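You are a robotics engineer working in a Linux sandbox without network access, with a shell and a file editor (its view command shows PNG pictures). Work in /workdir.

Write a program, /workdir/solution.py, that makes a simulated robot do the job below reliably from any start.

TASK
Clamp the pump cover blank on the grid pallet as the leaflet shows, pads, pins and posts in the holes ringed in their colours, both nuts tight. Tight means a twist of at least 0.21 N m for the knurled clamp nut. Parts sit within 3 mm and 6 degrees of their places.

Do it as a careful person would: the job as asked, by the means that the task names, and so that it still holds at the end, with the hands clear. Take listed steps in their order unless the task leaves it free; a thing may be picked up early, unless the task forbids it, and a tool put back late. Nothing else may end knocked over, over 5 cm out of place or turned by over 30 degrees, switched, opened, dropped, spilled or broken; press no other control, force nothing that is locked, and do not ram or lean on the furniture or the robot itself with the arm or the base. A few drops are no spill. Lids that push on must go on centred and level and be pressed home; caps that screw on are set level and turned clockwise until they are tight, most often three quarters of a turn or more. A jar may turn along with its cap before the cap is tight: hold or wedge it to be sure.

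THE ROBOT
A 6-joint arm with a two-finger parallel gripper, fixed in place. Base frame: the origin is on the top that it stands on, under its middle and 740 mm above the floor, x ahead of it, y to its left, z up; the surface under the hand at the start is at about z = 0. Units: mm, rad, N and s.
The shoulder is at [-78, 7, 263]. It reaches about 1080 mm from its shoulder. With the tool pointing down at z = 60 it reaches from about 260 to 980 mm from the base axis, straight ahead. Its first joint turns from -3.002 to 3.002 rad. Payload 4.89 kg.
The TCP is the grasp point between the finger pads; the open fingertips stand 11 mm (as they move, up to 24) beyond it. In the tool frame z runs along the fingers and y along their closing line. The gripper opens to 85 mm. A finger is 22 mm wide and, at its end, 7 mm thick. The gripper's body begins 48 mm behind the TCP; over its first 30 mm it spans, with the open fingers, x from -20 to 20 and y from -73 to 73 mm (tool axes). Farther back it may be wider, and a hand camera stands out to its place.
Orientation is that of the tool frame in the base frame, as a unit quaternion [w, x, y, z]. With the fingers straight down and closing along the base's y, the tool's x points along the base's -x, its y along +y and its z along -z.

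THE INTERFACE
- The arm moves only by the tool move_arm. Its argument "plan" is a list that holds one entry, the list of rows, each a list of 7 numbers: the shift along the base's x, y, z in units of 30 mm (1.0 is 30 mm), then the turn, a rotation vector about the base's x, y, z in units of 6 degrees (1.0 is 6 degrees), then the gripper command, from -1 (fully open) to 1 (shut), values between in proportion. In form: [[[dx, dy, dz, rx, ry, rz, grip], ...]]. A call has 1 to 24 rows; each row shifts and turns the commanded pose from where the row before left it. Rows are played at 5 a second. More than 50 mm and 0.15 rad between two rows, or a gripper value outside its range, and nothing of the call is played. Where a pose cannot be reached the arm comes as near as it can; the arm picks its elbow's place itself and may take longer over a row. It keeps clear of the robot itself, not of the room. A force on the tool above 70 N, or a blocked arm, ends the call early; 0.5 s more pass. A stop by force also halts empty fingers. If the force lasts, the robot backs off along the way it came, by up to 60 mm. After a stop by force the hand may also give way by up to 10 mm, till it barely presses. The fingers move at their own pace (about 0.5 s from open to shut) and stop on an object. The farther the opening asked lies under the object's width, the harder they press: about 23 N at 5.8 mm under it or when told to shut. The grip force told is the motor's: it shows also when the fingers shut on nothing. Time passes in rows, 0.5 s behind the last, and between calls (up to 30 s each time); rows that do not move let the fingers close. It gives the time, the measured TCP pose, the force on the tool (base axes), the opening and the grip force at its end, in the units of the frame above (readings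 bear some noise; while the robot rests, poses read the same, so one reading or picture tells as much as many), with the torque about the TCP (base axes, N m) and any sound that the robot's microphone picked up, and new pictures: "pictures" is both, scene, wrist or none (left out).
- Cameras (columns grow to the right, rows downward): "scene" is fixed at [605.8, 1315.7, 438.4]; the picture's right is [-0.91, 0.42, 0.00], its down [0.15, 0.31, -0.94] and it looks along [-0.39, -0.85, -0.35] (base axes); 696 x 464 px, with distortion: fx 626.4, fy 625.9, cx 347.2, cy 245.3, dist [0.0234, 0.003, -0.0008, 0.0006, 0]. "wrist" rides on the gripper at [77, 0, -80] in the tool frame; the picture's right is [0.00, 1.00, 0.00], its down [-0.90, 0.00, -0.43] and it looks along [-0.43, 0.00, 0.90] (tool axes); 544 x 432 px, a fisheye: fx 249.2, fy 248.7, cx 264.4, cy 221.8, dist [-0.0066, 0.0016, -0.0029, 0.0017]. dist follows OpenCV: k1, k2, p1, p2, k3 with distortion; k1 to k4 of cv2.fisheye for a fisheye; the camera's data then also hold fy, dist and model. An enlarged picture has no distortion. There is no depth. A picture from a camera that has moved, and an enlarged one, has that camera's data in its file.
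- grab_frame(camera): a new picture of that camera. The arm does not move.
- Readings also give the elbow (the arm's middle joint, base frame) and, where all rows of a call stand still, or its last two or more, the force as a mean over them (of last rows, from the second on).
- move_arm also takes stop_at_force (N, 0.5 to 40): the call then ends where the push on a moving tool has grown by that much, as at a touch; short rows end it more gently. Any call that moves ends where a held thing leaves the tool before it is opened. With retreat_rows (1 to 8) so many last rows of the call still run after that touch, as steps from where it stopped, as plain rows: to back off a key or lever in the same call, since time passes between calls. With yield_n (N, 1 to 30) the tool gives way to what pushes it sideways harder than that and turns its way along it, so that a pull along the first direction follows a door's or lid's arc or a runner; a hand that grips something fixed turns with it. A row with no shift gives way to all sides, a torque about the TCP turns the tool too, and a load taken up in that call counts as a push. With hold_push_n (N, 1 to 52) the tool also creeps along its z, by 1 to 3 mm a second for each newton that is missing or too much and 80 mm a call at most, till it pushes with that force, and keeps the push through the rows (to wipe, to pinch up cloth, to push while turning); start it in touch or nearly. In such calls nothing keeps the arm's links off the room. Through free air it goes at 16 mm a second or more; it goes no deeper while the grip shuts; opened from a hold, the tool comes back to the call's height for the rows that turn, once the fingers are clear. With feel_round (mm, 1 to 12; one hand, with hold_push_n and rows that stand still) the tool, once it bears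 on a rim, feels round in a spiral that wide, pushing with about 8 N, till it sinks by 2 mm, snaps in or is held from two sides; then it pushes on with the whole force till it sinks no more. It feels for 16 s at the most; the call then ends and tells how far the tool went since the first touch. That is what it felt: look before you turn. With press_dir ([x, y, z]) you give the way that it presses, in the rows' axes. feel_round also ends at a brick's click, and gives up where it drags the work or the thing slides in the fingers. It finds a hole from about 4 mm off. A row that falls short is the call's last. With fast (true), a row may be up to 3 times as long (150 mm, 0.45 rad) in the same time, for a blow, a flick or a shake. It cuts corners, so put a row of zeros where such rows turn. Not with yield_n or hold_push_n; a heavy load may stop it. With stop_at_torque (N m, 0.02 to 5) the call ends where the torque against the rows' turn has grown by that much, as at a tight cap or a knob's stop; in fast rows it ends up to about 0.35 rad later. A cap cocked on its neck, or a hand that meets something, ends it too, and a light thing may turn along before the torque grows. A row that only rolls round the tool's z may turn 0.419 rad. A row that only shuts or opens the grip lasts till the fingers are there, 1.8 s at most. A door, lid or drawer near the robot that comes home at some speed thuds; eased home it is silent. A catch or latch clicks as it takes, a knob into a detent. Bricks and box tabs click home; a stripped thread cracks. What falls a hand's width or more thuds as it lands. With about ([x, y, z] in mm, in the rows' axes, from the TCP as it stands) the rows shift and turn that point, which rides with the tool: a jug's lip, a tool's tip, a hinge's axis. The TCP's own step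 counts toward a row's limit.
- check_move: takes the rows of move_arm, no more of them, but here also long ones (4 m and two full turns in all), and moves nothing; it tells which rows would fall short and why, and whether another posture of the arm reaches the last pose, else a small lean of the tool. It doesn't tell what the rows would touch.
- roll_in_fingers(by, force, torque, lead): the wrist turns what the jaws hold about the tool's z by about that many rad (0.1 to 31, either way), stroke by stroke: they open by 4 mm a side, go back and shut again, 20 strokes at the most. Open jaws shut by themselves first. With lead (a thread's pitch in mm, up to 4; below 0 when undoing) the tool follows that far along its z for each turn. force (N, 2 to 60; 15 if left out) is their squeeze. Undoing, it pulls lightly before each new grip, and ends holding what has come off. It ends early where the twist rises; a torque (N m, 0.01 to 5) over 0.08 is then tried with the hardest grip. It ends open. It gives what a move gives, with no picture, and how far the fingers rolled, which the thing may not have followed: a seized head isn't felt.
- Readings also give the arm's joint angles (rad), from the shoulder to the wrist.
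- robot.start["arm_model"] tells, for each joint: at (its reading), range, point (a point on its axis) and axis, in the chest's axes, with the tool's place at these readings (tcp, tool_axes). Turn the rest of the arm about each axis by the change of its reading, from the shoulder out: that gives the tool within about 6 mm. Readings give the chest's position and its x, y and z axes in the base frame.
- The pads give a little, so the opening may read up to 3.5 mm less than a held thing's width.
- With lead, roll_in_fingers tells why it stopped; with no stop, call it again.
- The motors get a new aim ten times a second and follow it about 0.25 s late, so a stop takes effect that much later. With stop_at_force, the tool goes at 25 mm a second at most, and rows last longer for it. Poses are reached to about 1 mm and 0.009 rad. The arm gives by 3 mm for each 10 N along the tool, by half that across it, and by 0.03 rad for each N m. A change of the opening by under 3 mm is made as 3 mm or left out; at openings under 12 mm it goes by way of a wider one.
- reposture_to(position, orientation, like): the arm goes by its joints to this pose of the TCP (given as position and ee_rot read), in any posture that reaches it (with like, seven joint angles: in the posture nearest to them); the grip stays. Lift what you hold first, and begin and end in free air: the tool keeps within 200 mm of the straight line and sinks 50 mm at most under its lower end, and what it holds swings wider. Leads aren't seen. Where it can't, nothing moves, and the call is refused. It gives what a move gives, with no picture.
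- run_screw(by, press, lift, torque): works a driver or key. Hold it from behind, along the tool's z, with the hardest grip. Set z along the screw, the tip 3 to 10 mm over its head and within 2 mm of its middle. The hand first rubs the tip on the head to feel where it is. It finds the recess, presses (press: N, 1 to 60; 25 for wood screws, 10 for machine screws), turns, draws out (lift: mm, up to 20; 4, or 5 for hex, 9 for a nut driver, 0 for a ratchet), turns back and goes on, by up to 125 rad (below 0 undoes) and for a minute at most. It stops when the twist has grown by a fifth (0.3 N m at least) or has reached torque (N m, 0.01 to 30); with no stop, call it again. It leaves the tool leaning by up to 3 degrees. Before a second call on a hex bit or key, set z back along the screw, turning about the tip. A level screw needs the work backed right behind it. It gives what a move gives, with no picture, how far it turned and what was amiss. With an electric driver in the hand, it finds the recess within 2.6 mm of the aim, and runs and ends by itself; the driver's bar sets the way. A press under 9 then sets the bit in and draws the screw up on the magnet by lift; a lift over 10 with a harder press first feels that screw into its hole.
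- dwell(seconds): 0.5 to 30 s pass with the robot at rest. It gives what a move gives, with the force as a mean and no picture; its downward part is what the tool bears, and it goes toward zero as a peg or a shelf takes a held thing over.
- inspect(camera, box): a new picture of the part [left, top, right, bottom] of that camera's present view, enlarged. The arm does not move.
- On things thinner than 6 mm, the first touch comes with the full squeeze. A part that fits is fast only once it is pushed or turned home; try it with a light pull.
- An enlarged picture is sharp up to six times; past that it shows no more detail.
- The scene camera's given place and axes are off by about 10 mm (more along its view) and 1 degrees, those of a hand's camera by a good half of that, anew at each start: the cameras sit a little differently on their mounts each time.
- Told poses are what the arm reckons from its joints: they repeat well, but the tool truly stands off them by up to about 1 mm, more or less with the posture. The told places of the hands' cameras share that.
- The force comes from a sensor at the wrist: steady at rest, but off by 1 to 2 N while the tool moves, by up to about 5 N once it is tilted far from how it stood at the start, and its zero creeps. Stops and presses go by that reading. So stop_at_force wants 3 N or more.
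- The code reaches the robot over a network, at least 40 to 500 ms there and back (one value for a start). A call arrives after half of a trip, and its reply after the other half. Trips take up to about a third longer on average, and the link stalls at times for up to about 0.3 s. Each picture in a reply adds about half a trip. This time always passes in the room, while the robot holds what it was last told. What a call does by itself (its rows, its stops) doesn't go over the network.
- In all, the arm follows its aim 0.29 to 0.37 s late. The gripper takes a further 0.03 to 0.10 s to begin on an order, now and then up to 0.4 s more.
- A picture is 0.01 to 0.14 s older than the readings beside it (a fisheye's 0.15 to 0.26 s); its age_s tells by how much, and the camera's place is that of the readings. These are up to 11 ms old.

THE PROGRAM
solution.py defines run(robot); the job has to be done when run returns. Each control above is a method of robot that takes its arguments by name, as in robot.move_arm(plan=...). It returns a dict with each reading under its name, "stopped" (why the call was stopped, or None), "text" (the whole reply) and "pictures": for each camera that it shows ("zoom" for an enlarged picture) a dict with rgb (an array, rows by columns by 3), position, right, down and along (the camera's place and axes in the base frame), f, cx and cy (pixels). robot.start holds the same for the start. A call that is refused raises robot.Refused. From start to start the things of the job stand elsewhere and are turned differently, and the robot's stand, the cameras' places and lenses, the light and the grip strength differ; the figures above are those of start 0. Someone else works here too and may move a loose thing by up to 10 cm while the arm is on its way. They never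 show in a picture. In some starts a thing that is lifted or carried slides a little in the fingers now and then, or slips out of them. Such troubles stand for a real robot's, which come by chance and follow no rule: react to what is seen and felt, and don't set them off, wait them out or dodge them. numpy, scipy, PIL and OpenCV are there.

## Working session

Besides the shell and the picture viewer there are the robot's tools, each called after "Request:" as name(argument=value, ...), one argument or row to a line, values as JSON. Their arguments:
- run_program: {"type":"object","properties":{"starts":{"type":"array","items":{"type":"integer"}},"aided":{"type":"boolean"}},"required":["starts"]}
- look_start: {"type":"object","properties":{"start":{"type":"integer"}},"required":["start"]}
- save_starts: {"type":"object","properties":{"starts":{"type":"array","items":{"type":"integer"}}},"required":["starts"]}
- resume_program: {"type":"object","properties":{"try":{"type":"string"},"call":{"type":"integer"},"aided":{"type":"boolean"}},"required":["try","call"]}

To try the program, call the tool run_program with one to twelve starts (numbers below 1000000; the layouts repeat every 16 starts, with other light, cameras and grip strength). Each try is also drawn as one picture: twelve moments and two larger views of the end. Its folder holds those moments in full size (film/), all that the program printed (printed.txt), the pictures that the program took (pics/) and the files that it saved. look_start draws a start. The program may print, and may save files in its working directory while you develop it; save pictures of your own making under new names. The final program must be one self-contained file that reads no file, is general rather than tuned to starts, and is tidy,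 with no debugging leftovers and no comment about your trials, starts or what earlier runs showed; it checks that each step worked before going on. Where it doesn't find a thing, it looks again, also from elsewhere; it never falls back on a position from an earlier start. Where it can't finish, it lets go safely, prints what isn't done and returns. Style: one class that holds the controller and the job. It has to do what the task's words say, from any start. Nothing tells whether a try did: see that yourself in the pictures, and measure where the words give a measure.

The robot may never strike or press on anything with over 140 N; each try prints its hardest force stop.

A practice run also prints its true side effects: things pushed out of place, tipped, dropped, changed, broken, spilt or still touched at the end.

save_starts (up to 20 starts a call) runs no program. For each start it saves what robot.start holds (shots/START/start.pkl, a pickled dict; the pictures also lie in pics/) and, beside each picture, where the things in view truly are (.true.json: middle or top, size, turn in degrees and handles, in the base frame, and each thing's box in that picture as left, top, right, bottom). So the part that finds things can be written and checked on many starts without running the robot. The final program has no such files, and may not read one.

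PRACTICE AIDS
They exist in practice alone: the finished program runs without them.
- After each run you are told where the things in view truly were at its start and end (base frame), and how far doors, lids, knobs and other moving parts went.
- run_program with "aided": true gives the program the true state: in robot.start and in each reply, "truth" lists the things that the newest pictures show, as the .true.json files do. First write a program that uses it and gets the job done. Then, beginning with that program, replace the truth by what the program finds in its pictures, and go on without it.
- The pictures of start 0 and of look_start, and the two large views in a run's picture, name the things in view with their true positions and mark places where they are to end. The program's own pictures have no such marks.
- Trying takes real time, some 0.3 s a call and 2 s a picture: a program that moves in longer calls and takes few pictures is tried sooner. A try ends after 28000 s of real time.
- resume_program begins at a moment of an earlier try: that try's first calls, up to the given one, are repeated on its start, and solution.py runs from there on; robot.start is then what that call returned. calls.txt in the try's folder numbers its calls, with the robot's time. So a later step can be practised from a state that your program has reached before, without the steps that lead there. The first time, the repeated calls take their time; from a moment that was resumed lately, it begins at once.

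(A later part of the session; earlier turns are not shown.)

Request:
run_program(
  starts=[7000,7001,7002,7003,7004,7005,7006,7007,7008,7009,7010,7011],
)

```text
start 7000: the program ran to its end; ended at 1169 s after 472 calls; force stops 0; side effects: none; picture: runs/055_start7000/film.png
truly, at the start (base frame, mm): rest pad middle [404.0, 337.0, 16.0], turned 3.0 degrees; rest pad middle [565.0, 332.0, 10.0], turned 45.0 degrees; rest pad middle [440.0, -11.0, 16.0], turned -107.0 degrees; locating pin middle [668.0, 175.0, 24.0], turned -119.0 degrees; locating pin middle [330.0, 259.0, 24.0], turned -118.0 degrees; heel post middle [615.0, 151.0, 26.0], turned 35.0 degrees; heel post middle [549.0, 8.0, 26.0], turned -109.0 degrees; pump cover blank middle [247.0, -44.0, 17.0], turned -150.0 degrees; clamp arm middle [415.0, -80.0, 8.0], turned -49.0 degrees; thick washer middle [380.0, -129.0, 5.0], turned -94.0 degrees; clamp arm middle [196.0, -173.0, 8.0], turned -14.0 degrees; thick washer middle [334.0, -245.0, 5.0], turned -45.0 degrees; knurled clamp nut middle [279.0, 178.0, 7.0], turned 49.0 degrees; knurled clamp nut middle [327.0, -185.0, 7.0], turned -157.0 degrees; pin holder middle [650.0, 307.0, 9.0], turned -133.0 degrees; grid pallet middle [440.0, 126.0, 42.0], turned -135.0 degrees
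truly, at the end (base frame, mm): rest pad middle [442.0, 174.0, 22.0], turned -102.0 degrees; rest pad middle [417.0, 99.0, 22.0], turned 17.0 degrees; locating pin middle [392.0, 124.0, 30.0], turned 137.0 degrees; heel post middle [516.0, 199.0, 32.0], turned 64.0 degrees; heel post middle [367.0, 50.0, 32.0], turned -78.0 degrees; pump cover blank middle [442.0, 124.0, 55.0], turned -135.0 degrees; clamp arm middle [496.0, 178.0, 58.0], turned 46.0 degrees; thick washer middle [490.0, 174.0, 71.0], turned -49.0 degrees; clamp arm middle [387.0, 70.0, 58.0], turned -135.0 degrees; thick washer middle [392.0, 75.0, 71.0], turned 14.0 degrees; knurled clamp nut middle [392.0, 75.0, 83.0], turned -115.0 degrees; knurled clamp nut middle [491.0, 174.0, 83.0], turned 87.0 degrees; grid pallet middle [439.0, 126.0, 42.0], turned -135.0 degrees; pallet leaflet middle [646.0, -81.0, 133.0], turned -135.0 degrees; pin holder middle [650.0, 307.0, 9.0], turned -133.0 degrees
Setback with the pad: a move ended early: stopped in row 7: the held thing left the tool; the commanded pose is now the measured one.
Setback with the blank: a move ended early: stopped in row 5: the held thing left the tool; the commanded pose is now the measured one.
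The blank is clamped and both nuts are tight.

start 7001: the program ran to its end; ended at 1012 s after 391 calls; force stops 0; side effects: none; picture: runs/055_start7001/film.png
truly, at the start (base frame, mm): rest pad middle [786.0, 248.0, 16.0], turned -4.0 degrees; rest pad middle [579.0, 64.0, 16.0], turned 155.0 degrees; rest pad middle [481.0, 28.0, 16.0], turned 20.0 degrees; locating pin middle [528.0, 74.0, 24.0], turned 63.0 degrees; locating pin middle [651.0, 89.0, 24.0], turned 114.0 degrees; heel post middle [403.0, 293.0, 26.0], turned 84.0 degrees; heel post middle [707.0, 316.0, 26.0], turned 168.0 degrees; pump cover blank middle [251.0, -115.0, 17.0], turned -136.0 degrees; clamp arm middle [374.0, -267.0, 8.0], turned -169.0 degrees; thick washer middle [366.0, -125.0, 5.0], turned -167.0 degrees; clamp arm middle [171.0, -240.0, 8.0], turned -45.0 degrees; thick washer middle [559.0, -2.0, 5.0], turned 119.0 degrees; knurled clamp nut middle [239.0, -239.0, 7.0], turned -31.0 degrees; knurled clamp nut middle [389.0, -82.0, 7.0], turned 140.0 degrees; pallet leaflet middle [624.0, -133.0, 133.0], turned -135.0 degrees; grid pallet middle [404.0, 91.0, 42.0], turned -135.0 degrees
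truly, at the end (base frame, mm): rest pad middle [381.0, 64.0, 22.0], turned 40.0 degrees; rest pad middle [406.0, 138.0, 22.0], turned 162.0 degrees; locating pin middle [356.0, 89.0, 30.0], turned 39.0 degrees; heel post middle [480.0, 163.0, 32.0], turned 129.0 degrees; heel post middle [332.0, 15.0, 32.0], turned 153.0 degrees; pump cover blank middle [406.0, 89.0, 55.0], turned -135.0 degrees; clamp arm middle [460.0, 143.0, 58.0], turned 45.0 degrees; thick washer middle [357.0, 40.0, 71.0], turned -137.0 degrees; clamp arm middle [353.0, 35.0, 58.0], turned -134.0 degrees; thick washer middle [455.0, 138.0, 71.0], turned 134.0 degrees; knurled clamp nut middle [356.0, 39.0, 83.0], turned -107.0 degrees; knurled clamp nut middle [455.0, 139.0, 83.0], turned 36.0 degrees; grid pallet middle [404.0, 91.0, 42.0], turned -135.0 degrees; pallet leaflet middle [624.0, -133.0, 133.0], turned -135.0 degrees; pin holder middle [608.0, 255.0, 9.0], turned -135.0 degrees
Setback with the nut: the fingers did not get the nut.
The blank is clamped and both nuts are tight.

start 7002: the program ran to its end; ended at 905 s after 352 calls; force stops 0; side effects: none; picture: runs/055_start7002/film.png
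truly, at the start (base frame, mm): rest pad middle [856.0, -55.0, 16.0], turned 108.0 degrees; rest pad middle [553.0, -305.0, 16.0], turned -97.0 degrees; rest pad middle [594.0, -331.0, 16.0], turned -20.0 degrees; locating pin middle [610.0, -274.0, 24.0], turned 93.0 degrees; locating pin middle [635.0, -310.0, 24.0], turned -105.0 degrees; heel post middle [771.0, -13.0, 26.0], turned 133.0 degrees; heel post middle [542.0, -259.0, 26.0], turned 113.0 degrees; pump cover blank middle [279.0, -96.0, 17.0], turned 167.0 degrees; clamp arm middle [168.0, -70.0, 8.0], turned -98.0 degrees; thick washer middle [424.0, -290.0, 5.0], turned -68.0 degrees; clamp arm middle [201.0, -427.0, 8.0], turned -131.0 degrees; thick washer middle [483.0, -62.0, 5.0], turned 92.0 degrees; knurled clamp nut middle [478.0, -286.0, 7.0], turned 133.0 degrees; knurled clamp nut middle [265.0, -232.0, 7.0], turned 171.0 degrees; pallet leaflet middle [467.0, -465.0, 133.0], turned 180.0 degrees; grid pallet middle [500.0, -172.0, 42.0], turned 180.0 degrees
truly, at the end (base frame, mm): rest pad middle [465.0, -174.0, 22.0], turned 17.0 degrees; rest pad middle [535.0, -139.0, 22.0], turned 25.0 degrees; locating pin middle [465.0, -139.0, 30.0], turned -46.0 degrees; heel post middle [395.0, -174.0, 32.0], turned 117.0 degrees; heel post middle [605.0, -174.0, 32.0], turned 129.0 degrees; pump cover blank middle [499.0, -175.0, 55.0], turned -180.0 degrees; clamp arm middle [424.0, -174.0, 58.0], turned 179.0 degrees; thick washer middle [570.0, -175.0, 71.0], turned -54.0 degrees; clamp arm middle [576.0, -175.0, 58.0], turned 0.0 degrees; thick washer middle [431.0, -174.0, 71.0], turned 76.0 degrees; knurled clamp nut middle [570.0, -174.0, 83.0], turned -8.0 degrees; knurled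 clamp nut middle [430.0, -174.0, 83.0], turned 29.0 degrees; grid pallet middle [500.0, -171.0, 42.0], turned 180.0 degrees; pallet leaflet middle [467.0, -465.0, 133.0], turned 180.0 degrees; pin holder middle [760.0, -200.0, 9.0], turned 180.0 degrees
The blank is clamped and both nuts are tight.

start 7003: the program ran to its end; ended at 1021 s after 397 calls; force stops 0; side effects: none; picture: runs/055_start7003/film.png
truly, at the start (base frame, mm): rest pad middle [886.0, -241.0, 16.0], turned -86.0 degrees; rest pad middle [578.0, 13.0, 16.0], turned 143.0 degrees; rest pad middle [729.0, -397.0, 16.0], turned -179.0 degrees; locating pin middle [781.0, -333.0, 24.0], turned 139.0 degrees; locating pin middle [636.0, -265.0, 24.0], turned -86.0 degrees; heel post middle [691.0, -37.0, 26.0], turned -142.0 degrees; heel post middle [286.0, -226.0, 26.0], turned 175.0 degrees; pump cover blank middle [232.0, -124.0, 17.0], turned -139.0 degrees; clamp arm middle [212.0, -280.0, 8.0], turned 88.0 degrees; thick washer middle [589.0, -292.0, 5.0], turned -131.0 degrees; clamp arm middle [81.0, -263.0, 8.0], turned -87.0 degrees; thick washer middle [449.0, -281.0, 5.0], turned 26.0 degrees; knurled clamp nut middle [198.0, -422.0, 7.0], turned 15.0 degrees; knurled clamp nut middle [133.0, -269.0, 7.0], turned -79.0 degrees; grid pallet middle [500.0, -172.0, 42.0], turned 180.0 degrees; pallet leaflet middle [473.0, -479.0, 133.0], turned 178.0 degrees
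truly, at the end (base frame, mm): rest pad middle [465.0, -174.0, 22.0], turned -101.0 degrees; rest pad middle [535.0, -139.0, 22.0], turned -179.0 degrees; locating pin middle [465.0, -139.0, 30.0], turned 64.0 degrees; heel post middle [395.0, -174.0, 32.0], turned -158.0 degrees; heel post middle [605.0, -174.0, 32.0], turned -79.0 degrees; pump cover blank middle [500.0, -174.0, 55.0], turned 180.0 degrees; clamp arm middle [576.0, -174.0, 58.0], turned 0.0 degrees; thick washer middle [430.0, -174.0, 71.0], turned -132.0 degrees; clamp arm middle [424.0, -174.0, 58.0], turned 180.0 degrees; thick washer middle [570.0, -174.0, 71.0], turned 41.0 degrees; knurled clamp nut middle [570.0, -174.0, 83.0], turned -39.0 degrees; knurled clamp nut middle [430.0, -174.0, 83.0], turned -62.0 degrees; grid pallet middle [500.0, -171.0, 42.0], turned 180.0 degrees; pallet leaflet middle [473.0, -479.0, 133.0], turned 178.0 degrees; pin holder middle [760.0, -200.0, 9.0], turned 180.0 degrees
The blank is clamped and both nuts are tight.

start 7004: the program ran to its end; ended at 1076 s after 396 calls; force stops 0; side effects: none; picture: runs/055_start7004/film.png
truly, at the start (base frame, mm): rest pad middle [486.0, -101.0, 16.0], turned -134.0 degrees; rest pad middle [532.0, -309.0, 16.0], turned 58.0 degrees; rest pad middle [710.0, -367.0, 16.0], turned 18.0 degrees; locating pin middle [568.0, -380.0, 24.0], turned -115.0 degrees; locating pin middle [613.0, -118.0, 24.0], turned 163.0 degrees; heel post middle [549.0, -228.0, 13.0], turned -42.0 degrees; heel post middle [665.0, -384.0, 26.0], turned 13.0 degrees; pump cover blank middle [195.0, -220.0, 17.0], turned -169.0 degrees; clamp arm middle [101.0, -401.0, 8.0], turned 178.0 degrees; thick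 washer middle [321.0, -354.0, 5.0], turned 134.0 degrees; clamp arm middle [75.0, -239.0, 8.0], turned 167.0 degrees; thick washer middle [470.0, -354.0, 5.0], turned -118.0 degrees; knurled clamp nut middle [228.0, -380.0, 7.0], turned 169.0 degrees; knurled clamp nut middle [390.0, -324.0, 7.0], turned 147.0 degrees; grid pallet middle [400.0, -222.0, 42.0], turned 180.0 degrees; pallet leaflet middle [375.0, -520.0, 133.0], turned 180.0 degrees
truly, at the end (base frame, mm): rest pad middle [435.0, -190.0, 22.0], turned -104.0 degrees; rest pad middle [435.0, -260.0, 22.0], turned 58.0 degrees; rest pad middle [365.0, -224.0, 22.0], turned -57.0 degrees; locating pin middle [366.0, -190.0, 30.0], turned -167.0 degrees; heel post middle [295.0, -224.0, 32.0], turned -125.0 degrees; heel post middle [505.0, -225.0, 32.0], turned 28.0 degrees; pump cover blank middle [401.0, -225.0, 55.0], turned 180.0 degrees; clamp arm middle [476.0, -225.0, 58.0], turned 0.0 degrees; thick washer middle [469.0, -225.0, 71.0], turned 164.0 degrees; clamp arm middle [324.0, -224.0, 58.0], turned 180.0 degrees; thick washer middle [330.0, -224.0, 71.0], turned -118.0 degrees; knurled clamp nut middle [330.0, -224.0, 83.0], turned 35.0 degrees; knurled clamp nut middle [470.0, -225.0, 83.0], turned -15.0 degrees; grid pallet middle [400.0, -222.0, 42.0], turned 180.0 degrees; pallet leaflet middle [375.0, -520.0, 133.0], turned 180.0 degrees; pin holder middle [660.0, -250.0, 9.0], turned 180.0 degrees
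The blank is clamped and both nuts are tight.

start 7005: the program ran to its end; ended at 1029 s after 394 calls; force stops 0; side effects: none; picture: runs/055_start7005/film.png
truly, at the start (base frame, mm): rest pad middle [584.0, -69.0, 16.0], turned 12.0 degrees; rest pad middle [832.0, -269.0, 16.0], turned 61.0 degrees; rest pad middle [661.0, -352.0, 16.0], turned 147.0 degrees; locating pin middle [454.0, -126.0, 24.0], turned 132.0 degrees; locating pin middle [403.0, -387.0, 24.0], turned -69.0 degrees; heel post middle [576.0, -359.0, 26.0], turned 113.0 degrees; heel post middle [754.0, -334.0, 26.0], turned -29.0 degrees; pump cover blank middle [196.0, -178.0, 17.0], turned -147.0 degrees; clamp arm middle [83.0, -263.0, 8.0], turned -124.0 degrees; thick washer middle [373.0, -338.0, 5.0], turned 7.0 degrees; clamp arm middle [-52.0, -277.0, 8.0], turned -177.0 degrees; thick washer middle [220.0, -427.0, 5.0], turned 177.0 degrees; knurled clamp nut middle [492.0, -390.0, 7.0], turned -31.0 degrees; knurled clamp nut middle [203.0, -293.0, 7.0], turned -21.0 degrees; pallet leaflet middle [467.0, -528.0, 133.0], turned -179.0 degrees; grid pallet middle [400.0, -222.0, 42.0], turned 180.0 degrees
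truly, at the end (base frame, mm): rest pad middle [435.0, -189.0, 22.0], turned -33.0 degrees; rest pad middle [365.0, -224.0, 22.0], turned 31.0 degrees; rest pad middle [435.0, -259.0, 22.0], turned 132.0 degrees; locating pin middle [365.0, -189.0, 30.0], turned -167.0 degrees; heel post middle [505.0, -224.0, 32.0], turned 143.0 degrees; heel post middle [295.0, -224.0, 32.0], turned -29.0 degrees; pump cover blank middle [400.0, -224.0, 55.0], turned 180.0 degrees; clamp arm middle [324.0, -224.0, 58.0], turned 180.0 degrees; thick washer middle [470.0, -224.0, 71.0], turned 21.0 degrees; clamp arm middle [476.0, -224.0, 58.0], turned 0.0 degrees; thick washer middle [330.0, -224.0, 71.0], turned -152.0 degrees; knurled clamp nut middle [470.0, -224.0, 83.0], turned 170.0 degrees; knurled clamp nut middle [330.0, -224.0, 83.0], turned -130.0 degrees; grid pallet middle [400.0, -221.0, 42.0], turned 180.0 degrees; pallet leaflet middle [467.0, -528.0, 133.0], turned -179.0 degrees; pin holder middle [660.0, -250.0, 9.0], turned 180.0 degrees
The blank is clamped and both nuts are tight.

start 7006: the program ran to its end; ended at 1100 s after 415 calls; force stops 0; side effects: none; picture: runs/055_start7006/film.png
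truly, at the start (base frame, mm): rest pad middle [465.0, -72.0, 16.0], turned 62.0 degrees; rest pad middle [477.0, -132.0, 16.0], turned -11.0 degrees; rest pad middle [832.0, -176.0, 16.0], turned -38.0 degrees; locating pin middle [752.0, -105.0, 24.0], turned -151.0 degrees; locating pin middle [568.0, -397.0, 24.0], turned 163.0 degrees; heel post middle [594.0, -303.0, 26.0], turned 162.0 degrees; heel post middle [602.0, -123.0, 26.0], turned 126.0 degrees; pump cover blank middle [219.0, -192.0, 17.0], turned 178.0 degrees; clamp arm middle [236.0, -298.0, 8.0], turned -89.0 degrees; thick washer middle [389.0, -356.0, 5.0], turned -104.0 degrees; clamp arm middle [7.0, -280.0, 8.0], turned 137.0 degrees; thick washer middle [537.0, -344.0, 5.0], turned 68.0 degrees; knurled clamp nut middle [130.0, -346.0, 7.0], turned 11.0 degrees; knurled clamp nut middle [224.0, -422.0, 7.0], turned 4.0 degrees; pallet leaflet middle [485.0, -544.0, 133.0], turned 178.0 degrees; grid pallet middle [450.0, -222.0, 42.0], turned 180.0 degrees
truly, at the end (base frame, mm): rest pad middle [485.0, -189.0, 22.0], turned 61.0 degrees; rest pad middle [415.0, -224.0, 22.0], turned 12.0 degrees; locating pin middle [415.0, -189.0, 30.0], turned -36.0 degrees; heel post middle [555.0, -224.0, 32.0], turned 162.0 degrees; heel post middle [345.0, -224.0, 32.0], turned 109.0 degrees; pump cover blank middle [450.0, -224.0, 55.0], turned -180.0 degrees; clamp arm middle [526.0, -224.0, 58.0], turned 0.0 degrees; thick washer middle [380.0, -224.0, 71.0], turned -88.0 degrees; clamp arm middle [374.0, -224.0, 58.0], turned 180.0 degrees; thick washer middle [520.0, -224.0, 71.0], turned 83.0 degrees; knurled clamp nut middle [380.0, -224.0, 83.0], turned -70.0 degrees; knurled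 clamp nut middle [520.0, -224.0, 83.0], turned -117.0 degrees; grid pallet middle [450.0, -221.0, 42.0], turned 180.0 degrees; pallet leaflet middle [485.0, -544.0, 133.0], turned 178.0 degrees; pin holder middle [710.0, -250.0, 9.0], turned 180.0 degrees
Setback with the pad: a move ended early: stopped in row 9: the held thing left the tool; the commanded pose is now the measured one.
Setback with the arm: a move ended early: stopped in row 6: the held thing left the tool; the commanded pose is now the measured one.
The blank is clamped and both nuts are tight.

start 7007: the program ran to its end; ended at 1049 s after 388 calls; force stops 0; side effects: none; picture: runs/055_start7007/film.png
truly, at the start (base frame, mm): rest pad middle [569.0, 208.0, 16.0], turned -85.0 degrees; rest pad middle [503.0, 173.0, 16.0], turned 29.0 degrees; rest pad middle [358.0, 447.0, 16.0], turned -99.0 degrees; locating pin middle [484.0, 506.0, 24.0], turned 126.0 degrees; locating pin middle [438.0, 439.0, 24.0], turned 177.0 degrees; heel post middle [548.0, 605.0, 26.0], turned 131.0 degrees; heel post middle [411.0, 367.0, 26.0], turned -63.0 degrees; pump cover blank middle [194.0, 115.0, 17.0], turned -129.0 degrees; clamp arm middle [373.0, 25.0, 8.0], turned 89.0 degrees; thick washer middle [634.0, 243.0, 5.0], turned 81.0 degrees; clamp arm middle [282.0, -32.0, 8.0], turned 116.0 degrees; thick washer middle [442.0, 80.0, 5.0], turned 10.0 degrees; knurled clamp nut middle [264.0, -196.0, 7.0], turned -60.0 degrees; knurled clamp nut middle [257.0, 237.0, 7.0], turned 131.0 degrees; pin holder middle [608.0, 396.0, 9.0], turned -135.0 degrees
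truly, at the end (base frame, mm): rest pad middle [407.0, 279.0, 22.0], turned -99.0 degrees; locating pin middle [357.0, 230.0, 30.0], turned -174.0 degrees; heel post middle [332.0, 156.0, 32.0], turned 115.0 degrees; heel post middle [481.0, 304.0, 32.0], turned -78.0 degrees; pump cover blank middle [406.0, 230.0, 55.0], turned -135.0 degrees; clamp arm middle [460.0, 284.0, 58.0], turned 45.0 degrees; thick washer middle [456.0, 279.0, 71.0], turned 94.0 degrees; clamp arm middle [353.0, 176.0, 58.0], turned -135.0 degrees; thick washer middle [357.0, 180.0, 71.0], turned 24.0 degrees; knurled clamp nut middle [357.0, 180.0, 83.0], turned -127.0 degrees; knurled clamp nut middle [456.0, 279.0, 83.0], turned -43.0 degrees; grid pallet middle [404.0, 232.0, 42.0], turned -135.0 degrees; pallet leaflet middle [612.0, -7.0, 133.0], turned -128.0 degrees; pin holder middle [608.0, 396.0, 9.0], turned -135.0 degrees
Setback with the pad: the fingers did not get the pad.
The blank is clamped and both nuts are tight.

start 7008: the program ran to its end; ended at 931 s after 410 calls; force stops 0; side effects: none; picture: runs/055_start7008/film.png
truly, at the start (base frame, mm): rest pad middle [329.0, 452.0, 16.0], turned 111.0 degrees; rest pad middle [86.0, 407.0, 16.0], turned 93.0 degrees; rest pad middle [-10.0, 408.0, 16.0], turned -173.0 degrees; locating pin middle [355.0, 253.0, 24.0], turned -84.0 degrees; locating pin middle [264.0, 331.0, 24.0], turned 139.0 degrees; heel post middle [84.0, 492.0, 26.0], turned 0.0 degrees; heel post middle [285.0, 395.0, 26.0], turned 129.0 degrees; pump cover blank middle [276.0, 673.0, 17.0], turned 93.0 degrees; clamp arm middle [205.0, 822.0, 8.0], turned 170.0 degrees; thick washer middle [103.0, 641.0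, 5.0], turned 89.0 degrees; clamp arm middle [-71.0, 734.0, 8.0], turned 157.0 degrees; thick washer middle [147.0, 741.0, 5.0], turned 32.0 degrees; knurled clamp nut middle [46.0, 732.0, 7.0], turned -123.0 degrees; knurled clamp nut middle [49.0, 572.0, 7.0], turned 159.0 degrees; pin holder middle [149.0, 190.0, 9.0], turned 90.0 degrees
truly, at the end (base frame, mm): rest pad middle [208.0, 415.0, 22.0], turned 94.0 degrees; rest pad middle [138.0, 415.0, 22.0], turned 142.0 degrees; locating pin middle [208.0, 485.0, 30.0], turned 21.0 degrees; heel post middle [173.0, 345.0, 32.0], turned -75.0 degrees; heel post middle [173.0, 555.0, 32.0], turned 129.0 degrees; pump cover blank middle [173.0, 450.0, 55.0], turned 90.0 degrees; clamp arm middle [173.0, 374.0, 58.0], turned -90.0 degrees; thick washer middle [173.0, 379.0, 71.0], turned 73.0 degrees; clamp arm middle [173.0, 526.0, 58.0], turned 90.0 degrees; thick washer middle [173.0, 519.0, 71.0], turned 16.0 degrees; knurled clamp nut middle [173.0, 520.0, 83.0], turned 141.0 degrees; knurled clamp nut middle [173.0, 380.0, 83.0], turned -37.0 degrees; grid pallet middle [176.0, 450.0, 42.0], turned 90.0 degrees; pallet leaflet middle [-157.0, 469.0, 133.0], turned 94.0 degrees; pin holder middle [149.0, 190.0, 9.0], turned 90.0 degrees
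Cannot look at [-27. 210.]: no free way leads there.
The blank is clamped and both nuts are tight.

start 7009: the program ran to its end; ended at 1058 s after 404 calls; force stops 0; side effects: none; picture: runs/055_start7009/film.png
truly, at the start (base frame, mm): rest pad middle [517.0, -271.0, 16.0], turned -83.0 degrees; rest pad middle [569.0, -23.0, 16.0], turned -171.0 degrees; rest pad middle [719.0, -331.0, 16.0], turned 64.0 degrees; locating pin middle [652.0, -276.0, 24.0], turned 10.0 degrees; locating pin middle [610.0, -282.0, 24.0], turned 120.0 degrees; heel post middle [612.0, -72.0, 26.0], turned -6.0 degrees; heel post middle [479.0, -20.0, 26.0], turned 4.0 degrees; pump cover blank middle [197.0, -204.0, 17.0], turned -177.0 degrees; clamp arm middle [139.0, -421.0, 8.0], turned 179.0 degrees; thick washer middle [252.0, -338.0, 5.0], turned -65.0 degrees; clamp arm middle [74.0, -269.0, 8.0], turned 2.0 degrees; thick washer middle [274.0, -280.0, 5.0], turned -162.0 degrees; knurled clamp nut middle [441.0, -323.0, 7.0], turned -91.0 degrees; knurled clamp nut middle [347.0, -25.0, 7.0], turned 178.0 degrees; pin holder middle [710.0, -200.0, 9.0], turned 180.0 degrees; grid pallet middle [450.0, -172.0, 42.0], turned 180.0 degrees
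truly, at the end (base frame, mm): rest pad middle [485.0, -139.0, 22.0], turned -69.0 degrees; rest pad middle [415.0, -174.0, 22.0], turned 99.0 degrees; rest pad middle [485.0, -209.0, 22.0], turned 64.0 degrees; locating pin middle [415.0, -139.0, 30.0], turned 55.0 degrees; heel post middle [555.0, -174.0, 32.0], turned -6.0 degrees; heel post middle [345.0, -174.0, 32.0], turned -11.0 degrees; pump cover blank middle [449.0, -174.0, 55.0], turned -180.0 degrees; clamp arm middle [526.0, -175.0, 58.0], turned 0.0 degrees; thick washer middle [380.0, -174.0, 71.0], turned -35.0 degrees; clamp arm middle [374.0, -174.0, 58.0], turned 180.0 degrees; thick washer middle [520.0, -175.0, 71.0], turned -117.0 degrees; knurled clamp nut middle [520.0, -174.0, 83.0], turned 112.0 degrees; knurled clamp nut middle [380.0, -174.0, 83.0], turned 39.0 degrees; grid pallet middle [450.0, -171.0, 42.0], turned 180.0 degrees; pallet leaflet middle [481.0, -496.0, 133.0], turned 177.0 degrees; pin holder middle [710.0, -200.0, 9.0], turned 180.0 degrees
The blank is clamped and both nuts are tight.

start 7010: the program ran to its end; ended at 1234 s after 442 calls; force stops 0; side effects: none; picture: runs/055_start7010/film.png
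truly, at the start (base frame, mm): rest pad middle [460.0, -61.0, 16.0], turned -27.0 degrees; rest pad middle [725.0, -31.0, 16.0], turned 10.0 degrees; rest pad middle [654.0, -299.0, 16.0], turned -55.0 degrees; locating pin middle [514.0, -268.0, 24.0], turned 97.0 degrees; locating pin middle [598.0, -258.0, 24.0], turned -98.0 degrees; heel post middle [757.0, -273.0, 9.0], turned -13.0 degrees; heel post middle [806.0, -72.0, 26.0], turned 84.0 degrees; pump cover blank middle [270.0, -90.0, 17.0], turned -145.0 degrees; clamp arm middle [304.0, -316.0, 8.0], turned -159.0 degrees; thick washer middle [147.0, -437.0, 5.0], turned -24.0 degrees; clamp arm middle [166.0, -122.0, 8.0], turned -85.0 degrees; thick washer middle [294.0, -231.0, 5.0], turned -166.0 degrees; knurled clamp nut middle [552.0, -316.0, 7.0], turned -69.0 degrees; knurled clamp nut middle [195.0, -271.0, 7.0], turned 156.0 degrees; grid pallet middle [500.0, -172.0, 42.0], turned 180.0 degrees
truly, at the end (base frame, mm): rest pad middle [535.0, -140.0, 22.0], turned -73.0 degrees; rest pad middle [465.0, -174.0, 22.0], turned -20.0 degrees; locating pin middle [465.0, -140.0, 30.0], turned -8.0 degrees; heel post middle [395.0, -174.0, 32.0], turned 145.0 degrees; heel post middle [605.0, -175.0, 32.0], turned -7.0 degrees; pump cover blank middle [500.0, -174.0, 55.0], turned -180.0 degrees; clamp arm middle [576.0, -174.0, 58.0], turned 0.0 degrees; thick washer middle [431.0, -175.0, 71.0], turned 20.0 degrees; clamp arm middle [424.0, -174.0, 58.0], turned 180.0 degrees; thick washer middle [570.0, -174.0, 71.0], turned -135.0 degrees; knurled clamp nut middle [570.0, -175.0, 83.0], turned 147.0 degrees; knurled clamp nut middle [430.0, -175.0, 83.0], turned 31.0 degrees; grid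 pallet middle [500.0, -172.0, 42.0], turned 180.0 degrees; pallet leaflet middle [543.0, -476.0, 133.0], turned 178.0 degrees
The blank is clamped and both nuts are tight.

start 7011: the program ran to its end; ended at 968 s after 364 calls; force stops 0; side effects: none; picture: runs/055_start7011/film.png
truly, at the start (base frame, mm): rest pad middle [720.0, -79.0, 16.0], turned 41.0 degrees; rest pad middle [608.0, -340.0, 16.0], turned 40.0 degrees; rest pad middle [766.0, -128.0, 16.0], turned 3.0 degrees; locating pin middle [562.0, -320.0, 24.0], turned 89.0 degrees; locating pin middle [828.0, -148.0, 24.0], turned -34.0 degrees; heel post middle [907.0, -245.0, 26.0], turned -44.0 degrees; heel post middle [658.0, -354.0, 26.0], turned -173.0 degrees; pump cover blank middle [235.0, -236.0, 17.0], turned -155.0 degrees; clamp arm middle [168.0, -485.0, 8.0], turned -129.0 degrees; thick washer middle [522.0, -359.0, 5.0], turned -141.0 degrees; clamp arm middle [108.0, -244.0, 8.0], turned -54.0 degrees; thick washer middle [431.0, -126.0, 5.0], turned 103.0 degrees; knurled clamp nut middle [329.0, -255.0, 7.0], turned -98.0 degrees; knurled clamp nut middle [377.0, -91.0, 7.0], turned -16.0 degrees; grid pallet middle [500.0, -222.0, 42.0], turned 180.0 degrees
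truly, at the end (base frame, mm): rest pad middle [535.0, -189.0, 22.0], turned 26.0 degrees; locating pin middle [465.0, -189.0, 30.0], turned -3.0 degrees; heel post middle [395.0, -224.0, 32.0], turned -75.0 degrees; heel post middle [605.0, -225.0, 32.0], turned -173.0 degrees; pump cover blank middle [500.0, -224.0, 55.0], turned 180.0 degrees; clamp arm middle [576.0, -224.0, 58.0], turned 0.0 degrees; thick washer middle [429.0, -224.0, 71.0], turned -141.0 degrees; clamp arm middle [423.0, -224.0, 58.0], turned 180.0 degrees; thick washer middle [570.0, -224.0, 71.0], turned 103.0 degrees; knurled clamp nut middle [570.0, -225.0, 83.0], turned 118.0 degrees; knurled clamp nut middle [430.0, -224.0, 83.0], turned -169.0 degrees; grid pallet middle [500.0, -221.0, 42.0], turned 180.0 degrees; pallet leaflet middle [502.0, -529.0, 133.0], turned -173.0 degrees; pin holder middle [760.0, -250.0, 9.0], turned 180.0 degrees
The blank is clamped and both nuts are tight.
```

```bash
cd /workdir && ls runs/055_start7000 && grep -n "roll_in" runs/055_start7000/calls.txt | cut -c1-420 | tail -8; grep -n "def tighten" -A60 solution.py | head -120
```

```text
calls.txt
film
film.png
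pics
printed.txt
solution.py
404:404 837.0 s roll_in_fingers
405:405 904.7 s roll_in_fingers
444:444 1025.3 s roll_in_fingers
445:445 1087.7 s roll_in_fingers
446:446 1109.4 s roll_in_fingers
458:458 1138.1 s roll_in_fingers
468:468 1164.3 s roll_in_fingers
1609:    def tighten(self):
1610-        """Turns the nut between the fingers till the twist is reached."""
1611-        for _ in range(4):
1612-            reading = self.note(self.robot.roll_in_fingers(by=20, force=20, torque=NUT_TORQUE, lead=THREAD_LEAD))
1613-            self.opening = reading["width"]
1614-            if "rose to the torque" in reading["text"]:
1615-                return
1616-        raise RuntimeError("the nut does not get tight")
1617-
1618-    def screw_on(self):
1619-        """Starts the held nut on its thread under a light push, tries it with a pull, and runs it down."""
1620-        start = self.shifted(self.tool, 3 * UP)
1621-        for attempt in range(3):
1622-            if attempt:
1623-                self.move(start)
1624-                self.feel_round()
1625-            self.play([self.row()] * 5, hold_push_n=4)
1626-            self.play([self.row(turn=-0.2 * UP)] * 10, hold_push_n=4)
1627-            if self.touch(self.shifted(self.tool, 5 * UP), 8):
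1628-                return self.tighten()
1629-        raise RuntimeError("the nut does not take the thread")
1630-
1631-    def retighten(self, nut):
1632-        """Takes a nut that is on its stud and turns it tight."""
1633-        grip = self.grips("nut")[0]
1634-        tools = nut.pose @ grip.tools
1635-        costs = self.rate(tools, grip.width + 12, [nut], BACK_OFF) + abs(self.joints(tools)[:, 5] + 0.5)
1636-        self.reach_for([Record(part=nut, opening=grip.width + 12, tool=grip.tools[i]) for i in np.argsort(costs)[:8]])
1637-        self.tighten()
1638-        self.move(self.shifted(self.tool, BACK_OFF * UP), step=15)
1639-
1640-    def shows_in(self, part, seat):
1641-        """Whether a close view from where the hand is shows the part in its seat."""
1642-        part.pose = self.pallet.pose @ seat
1643-        view = self.close_view(self.middle(part), self.shapes[part.kind].size + 15)
1644-        return self.fit(part, [view], (1, 1, 0.5, 0.005, 0.005, 0.02), reaches=(2, 1.5, 1, 0.7)) > 0.55
1645-
1646-    def examine_seat(self, kind, seat, point):
1647-        """Looks for a part that was lost near a point of the pallet; it may be home after all."""
1648-        self.check_pallet(self.look_at(self.carry(self.pallet.pose, DECK * UP), 300, 140))
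1649-        home = self.pallet.pose @ seat
1650-        self.examine(kind, point, [self.shifted(home, rise * UP) for rise in range(0, PARTS[kind].entry + 3, 4)])
1651-        for part in self.things:
1652-            if part.kind == kind and self.over(part, seat) < 3:
1653-                turn = np.cross(home[:3, 2], part.pose[:3, 2]) if kind in ROUND else self.turn_between(home, part.pose)
1654-                if np.linalg.norm(turn) < 0.08 and part.pose[2, 2] > 0:
1655-                    if kind == "nut":
1656-                        part.pose, part.views = self.shifted(home, (part.pose - home)[:3, 3]), []
1657-                    elif abs(part.pose[2, 3] - home[2, 3]) < 3:
1658-                        part.pose, part.seat = home, seat
1659-
1660-    # ------------------------------------------------------------------ the job
1661-
1662-    def seats(self):
1663-        """The leaflet's steps: each part with its pose in the pallet's frame."""
1664-        steps = []
1665-        for kind, part in PARTS.items():
1666-            places = {"blank": [(0, 0, 0)], "arm": [(STUDS[0] - 6, 0, 0), (STUDS[1] + 6, 0, np.pi)]}.get(kind)
1667-            if kind in PEGS:
1668-                places = [(i * PITCH, j * PITCH, 0) for i, j in RINGS[kind]]
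1669-            for x, y, turn in places or [(x, 0, 0) for x in STUDS]:
```

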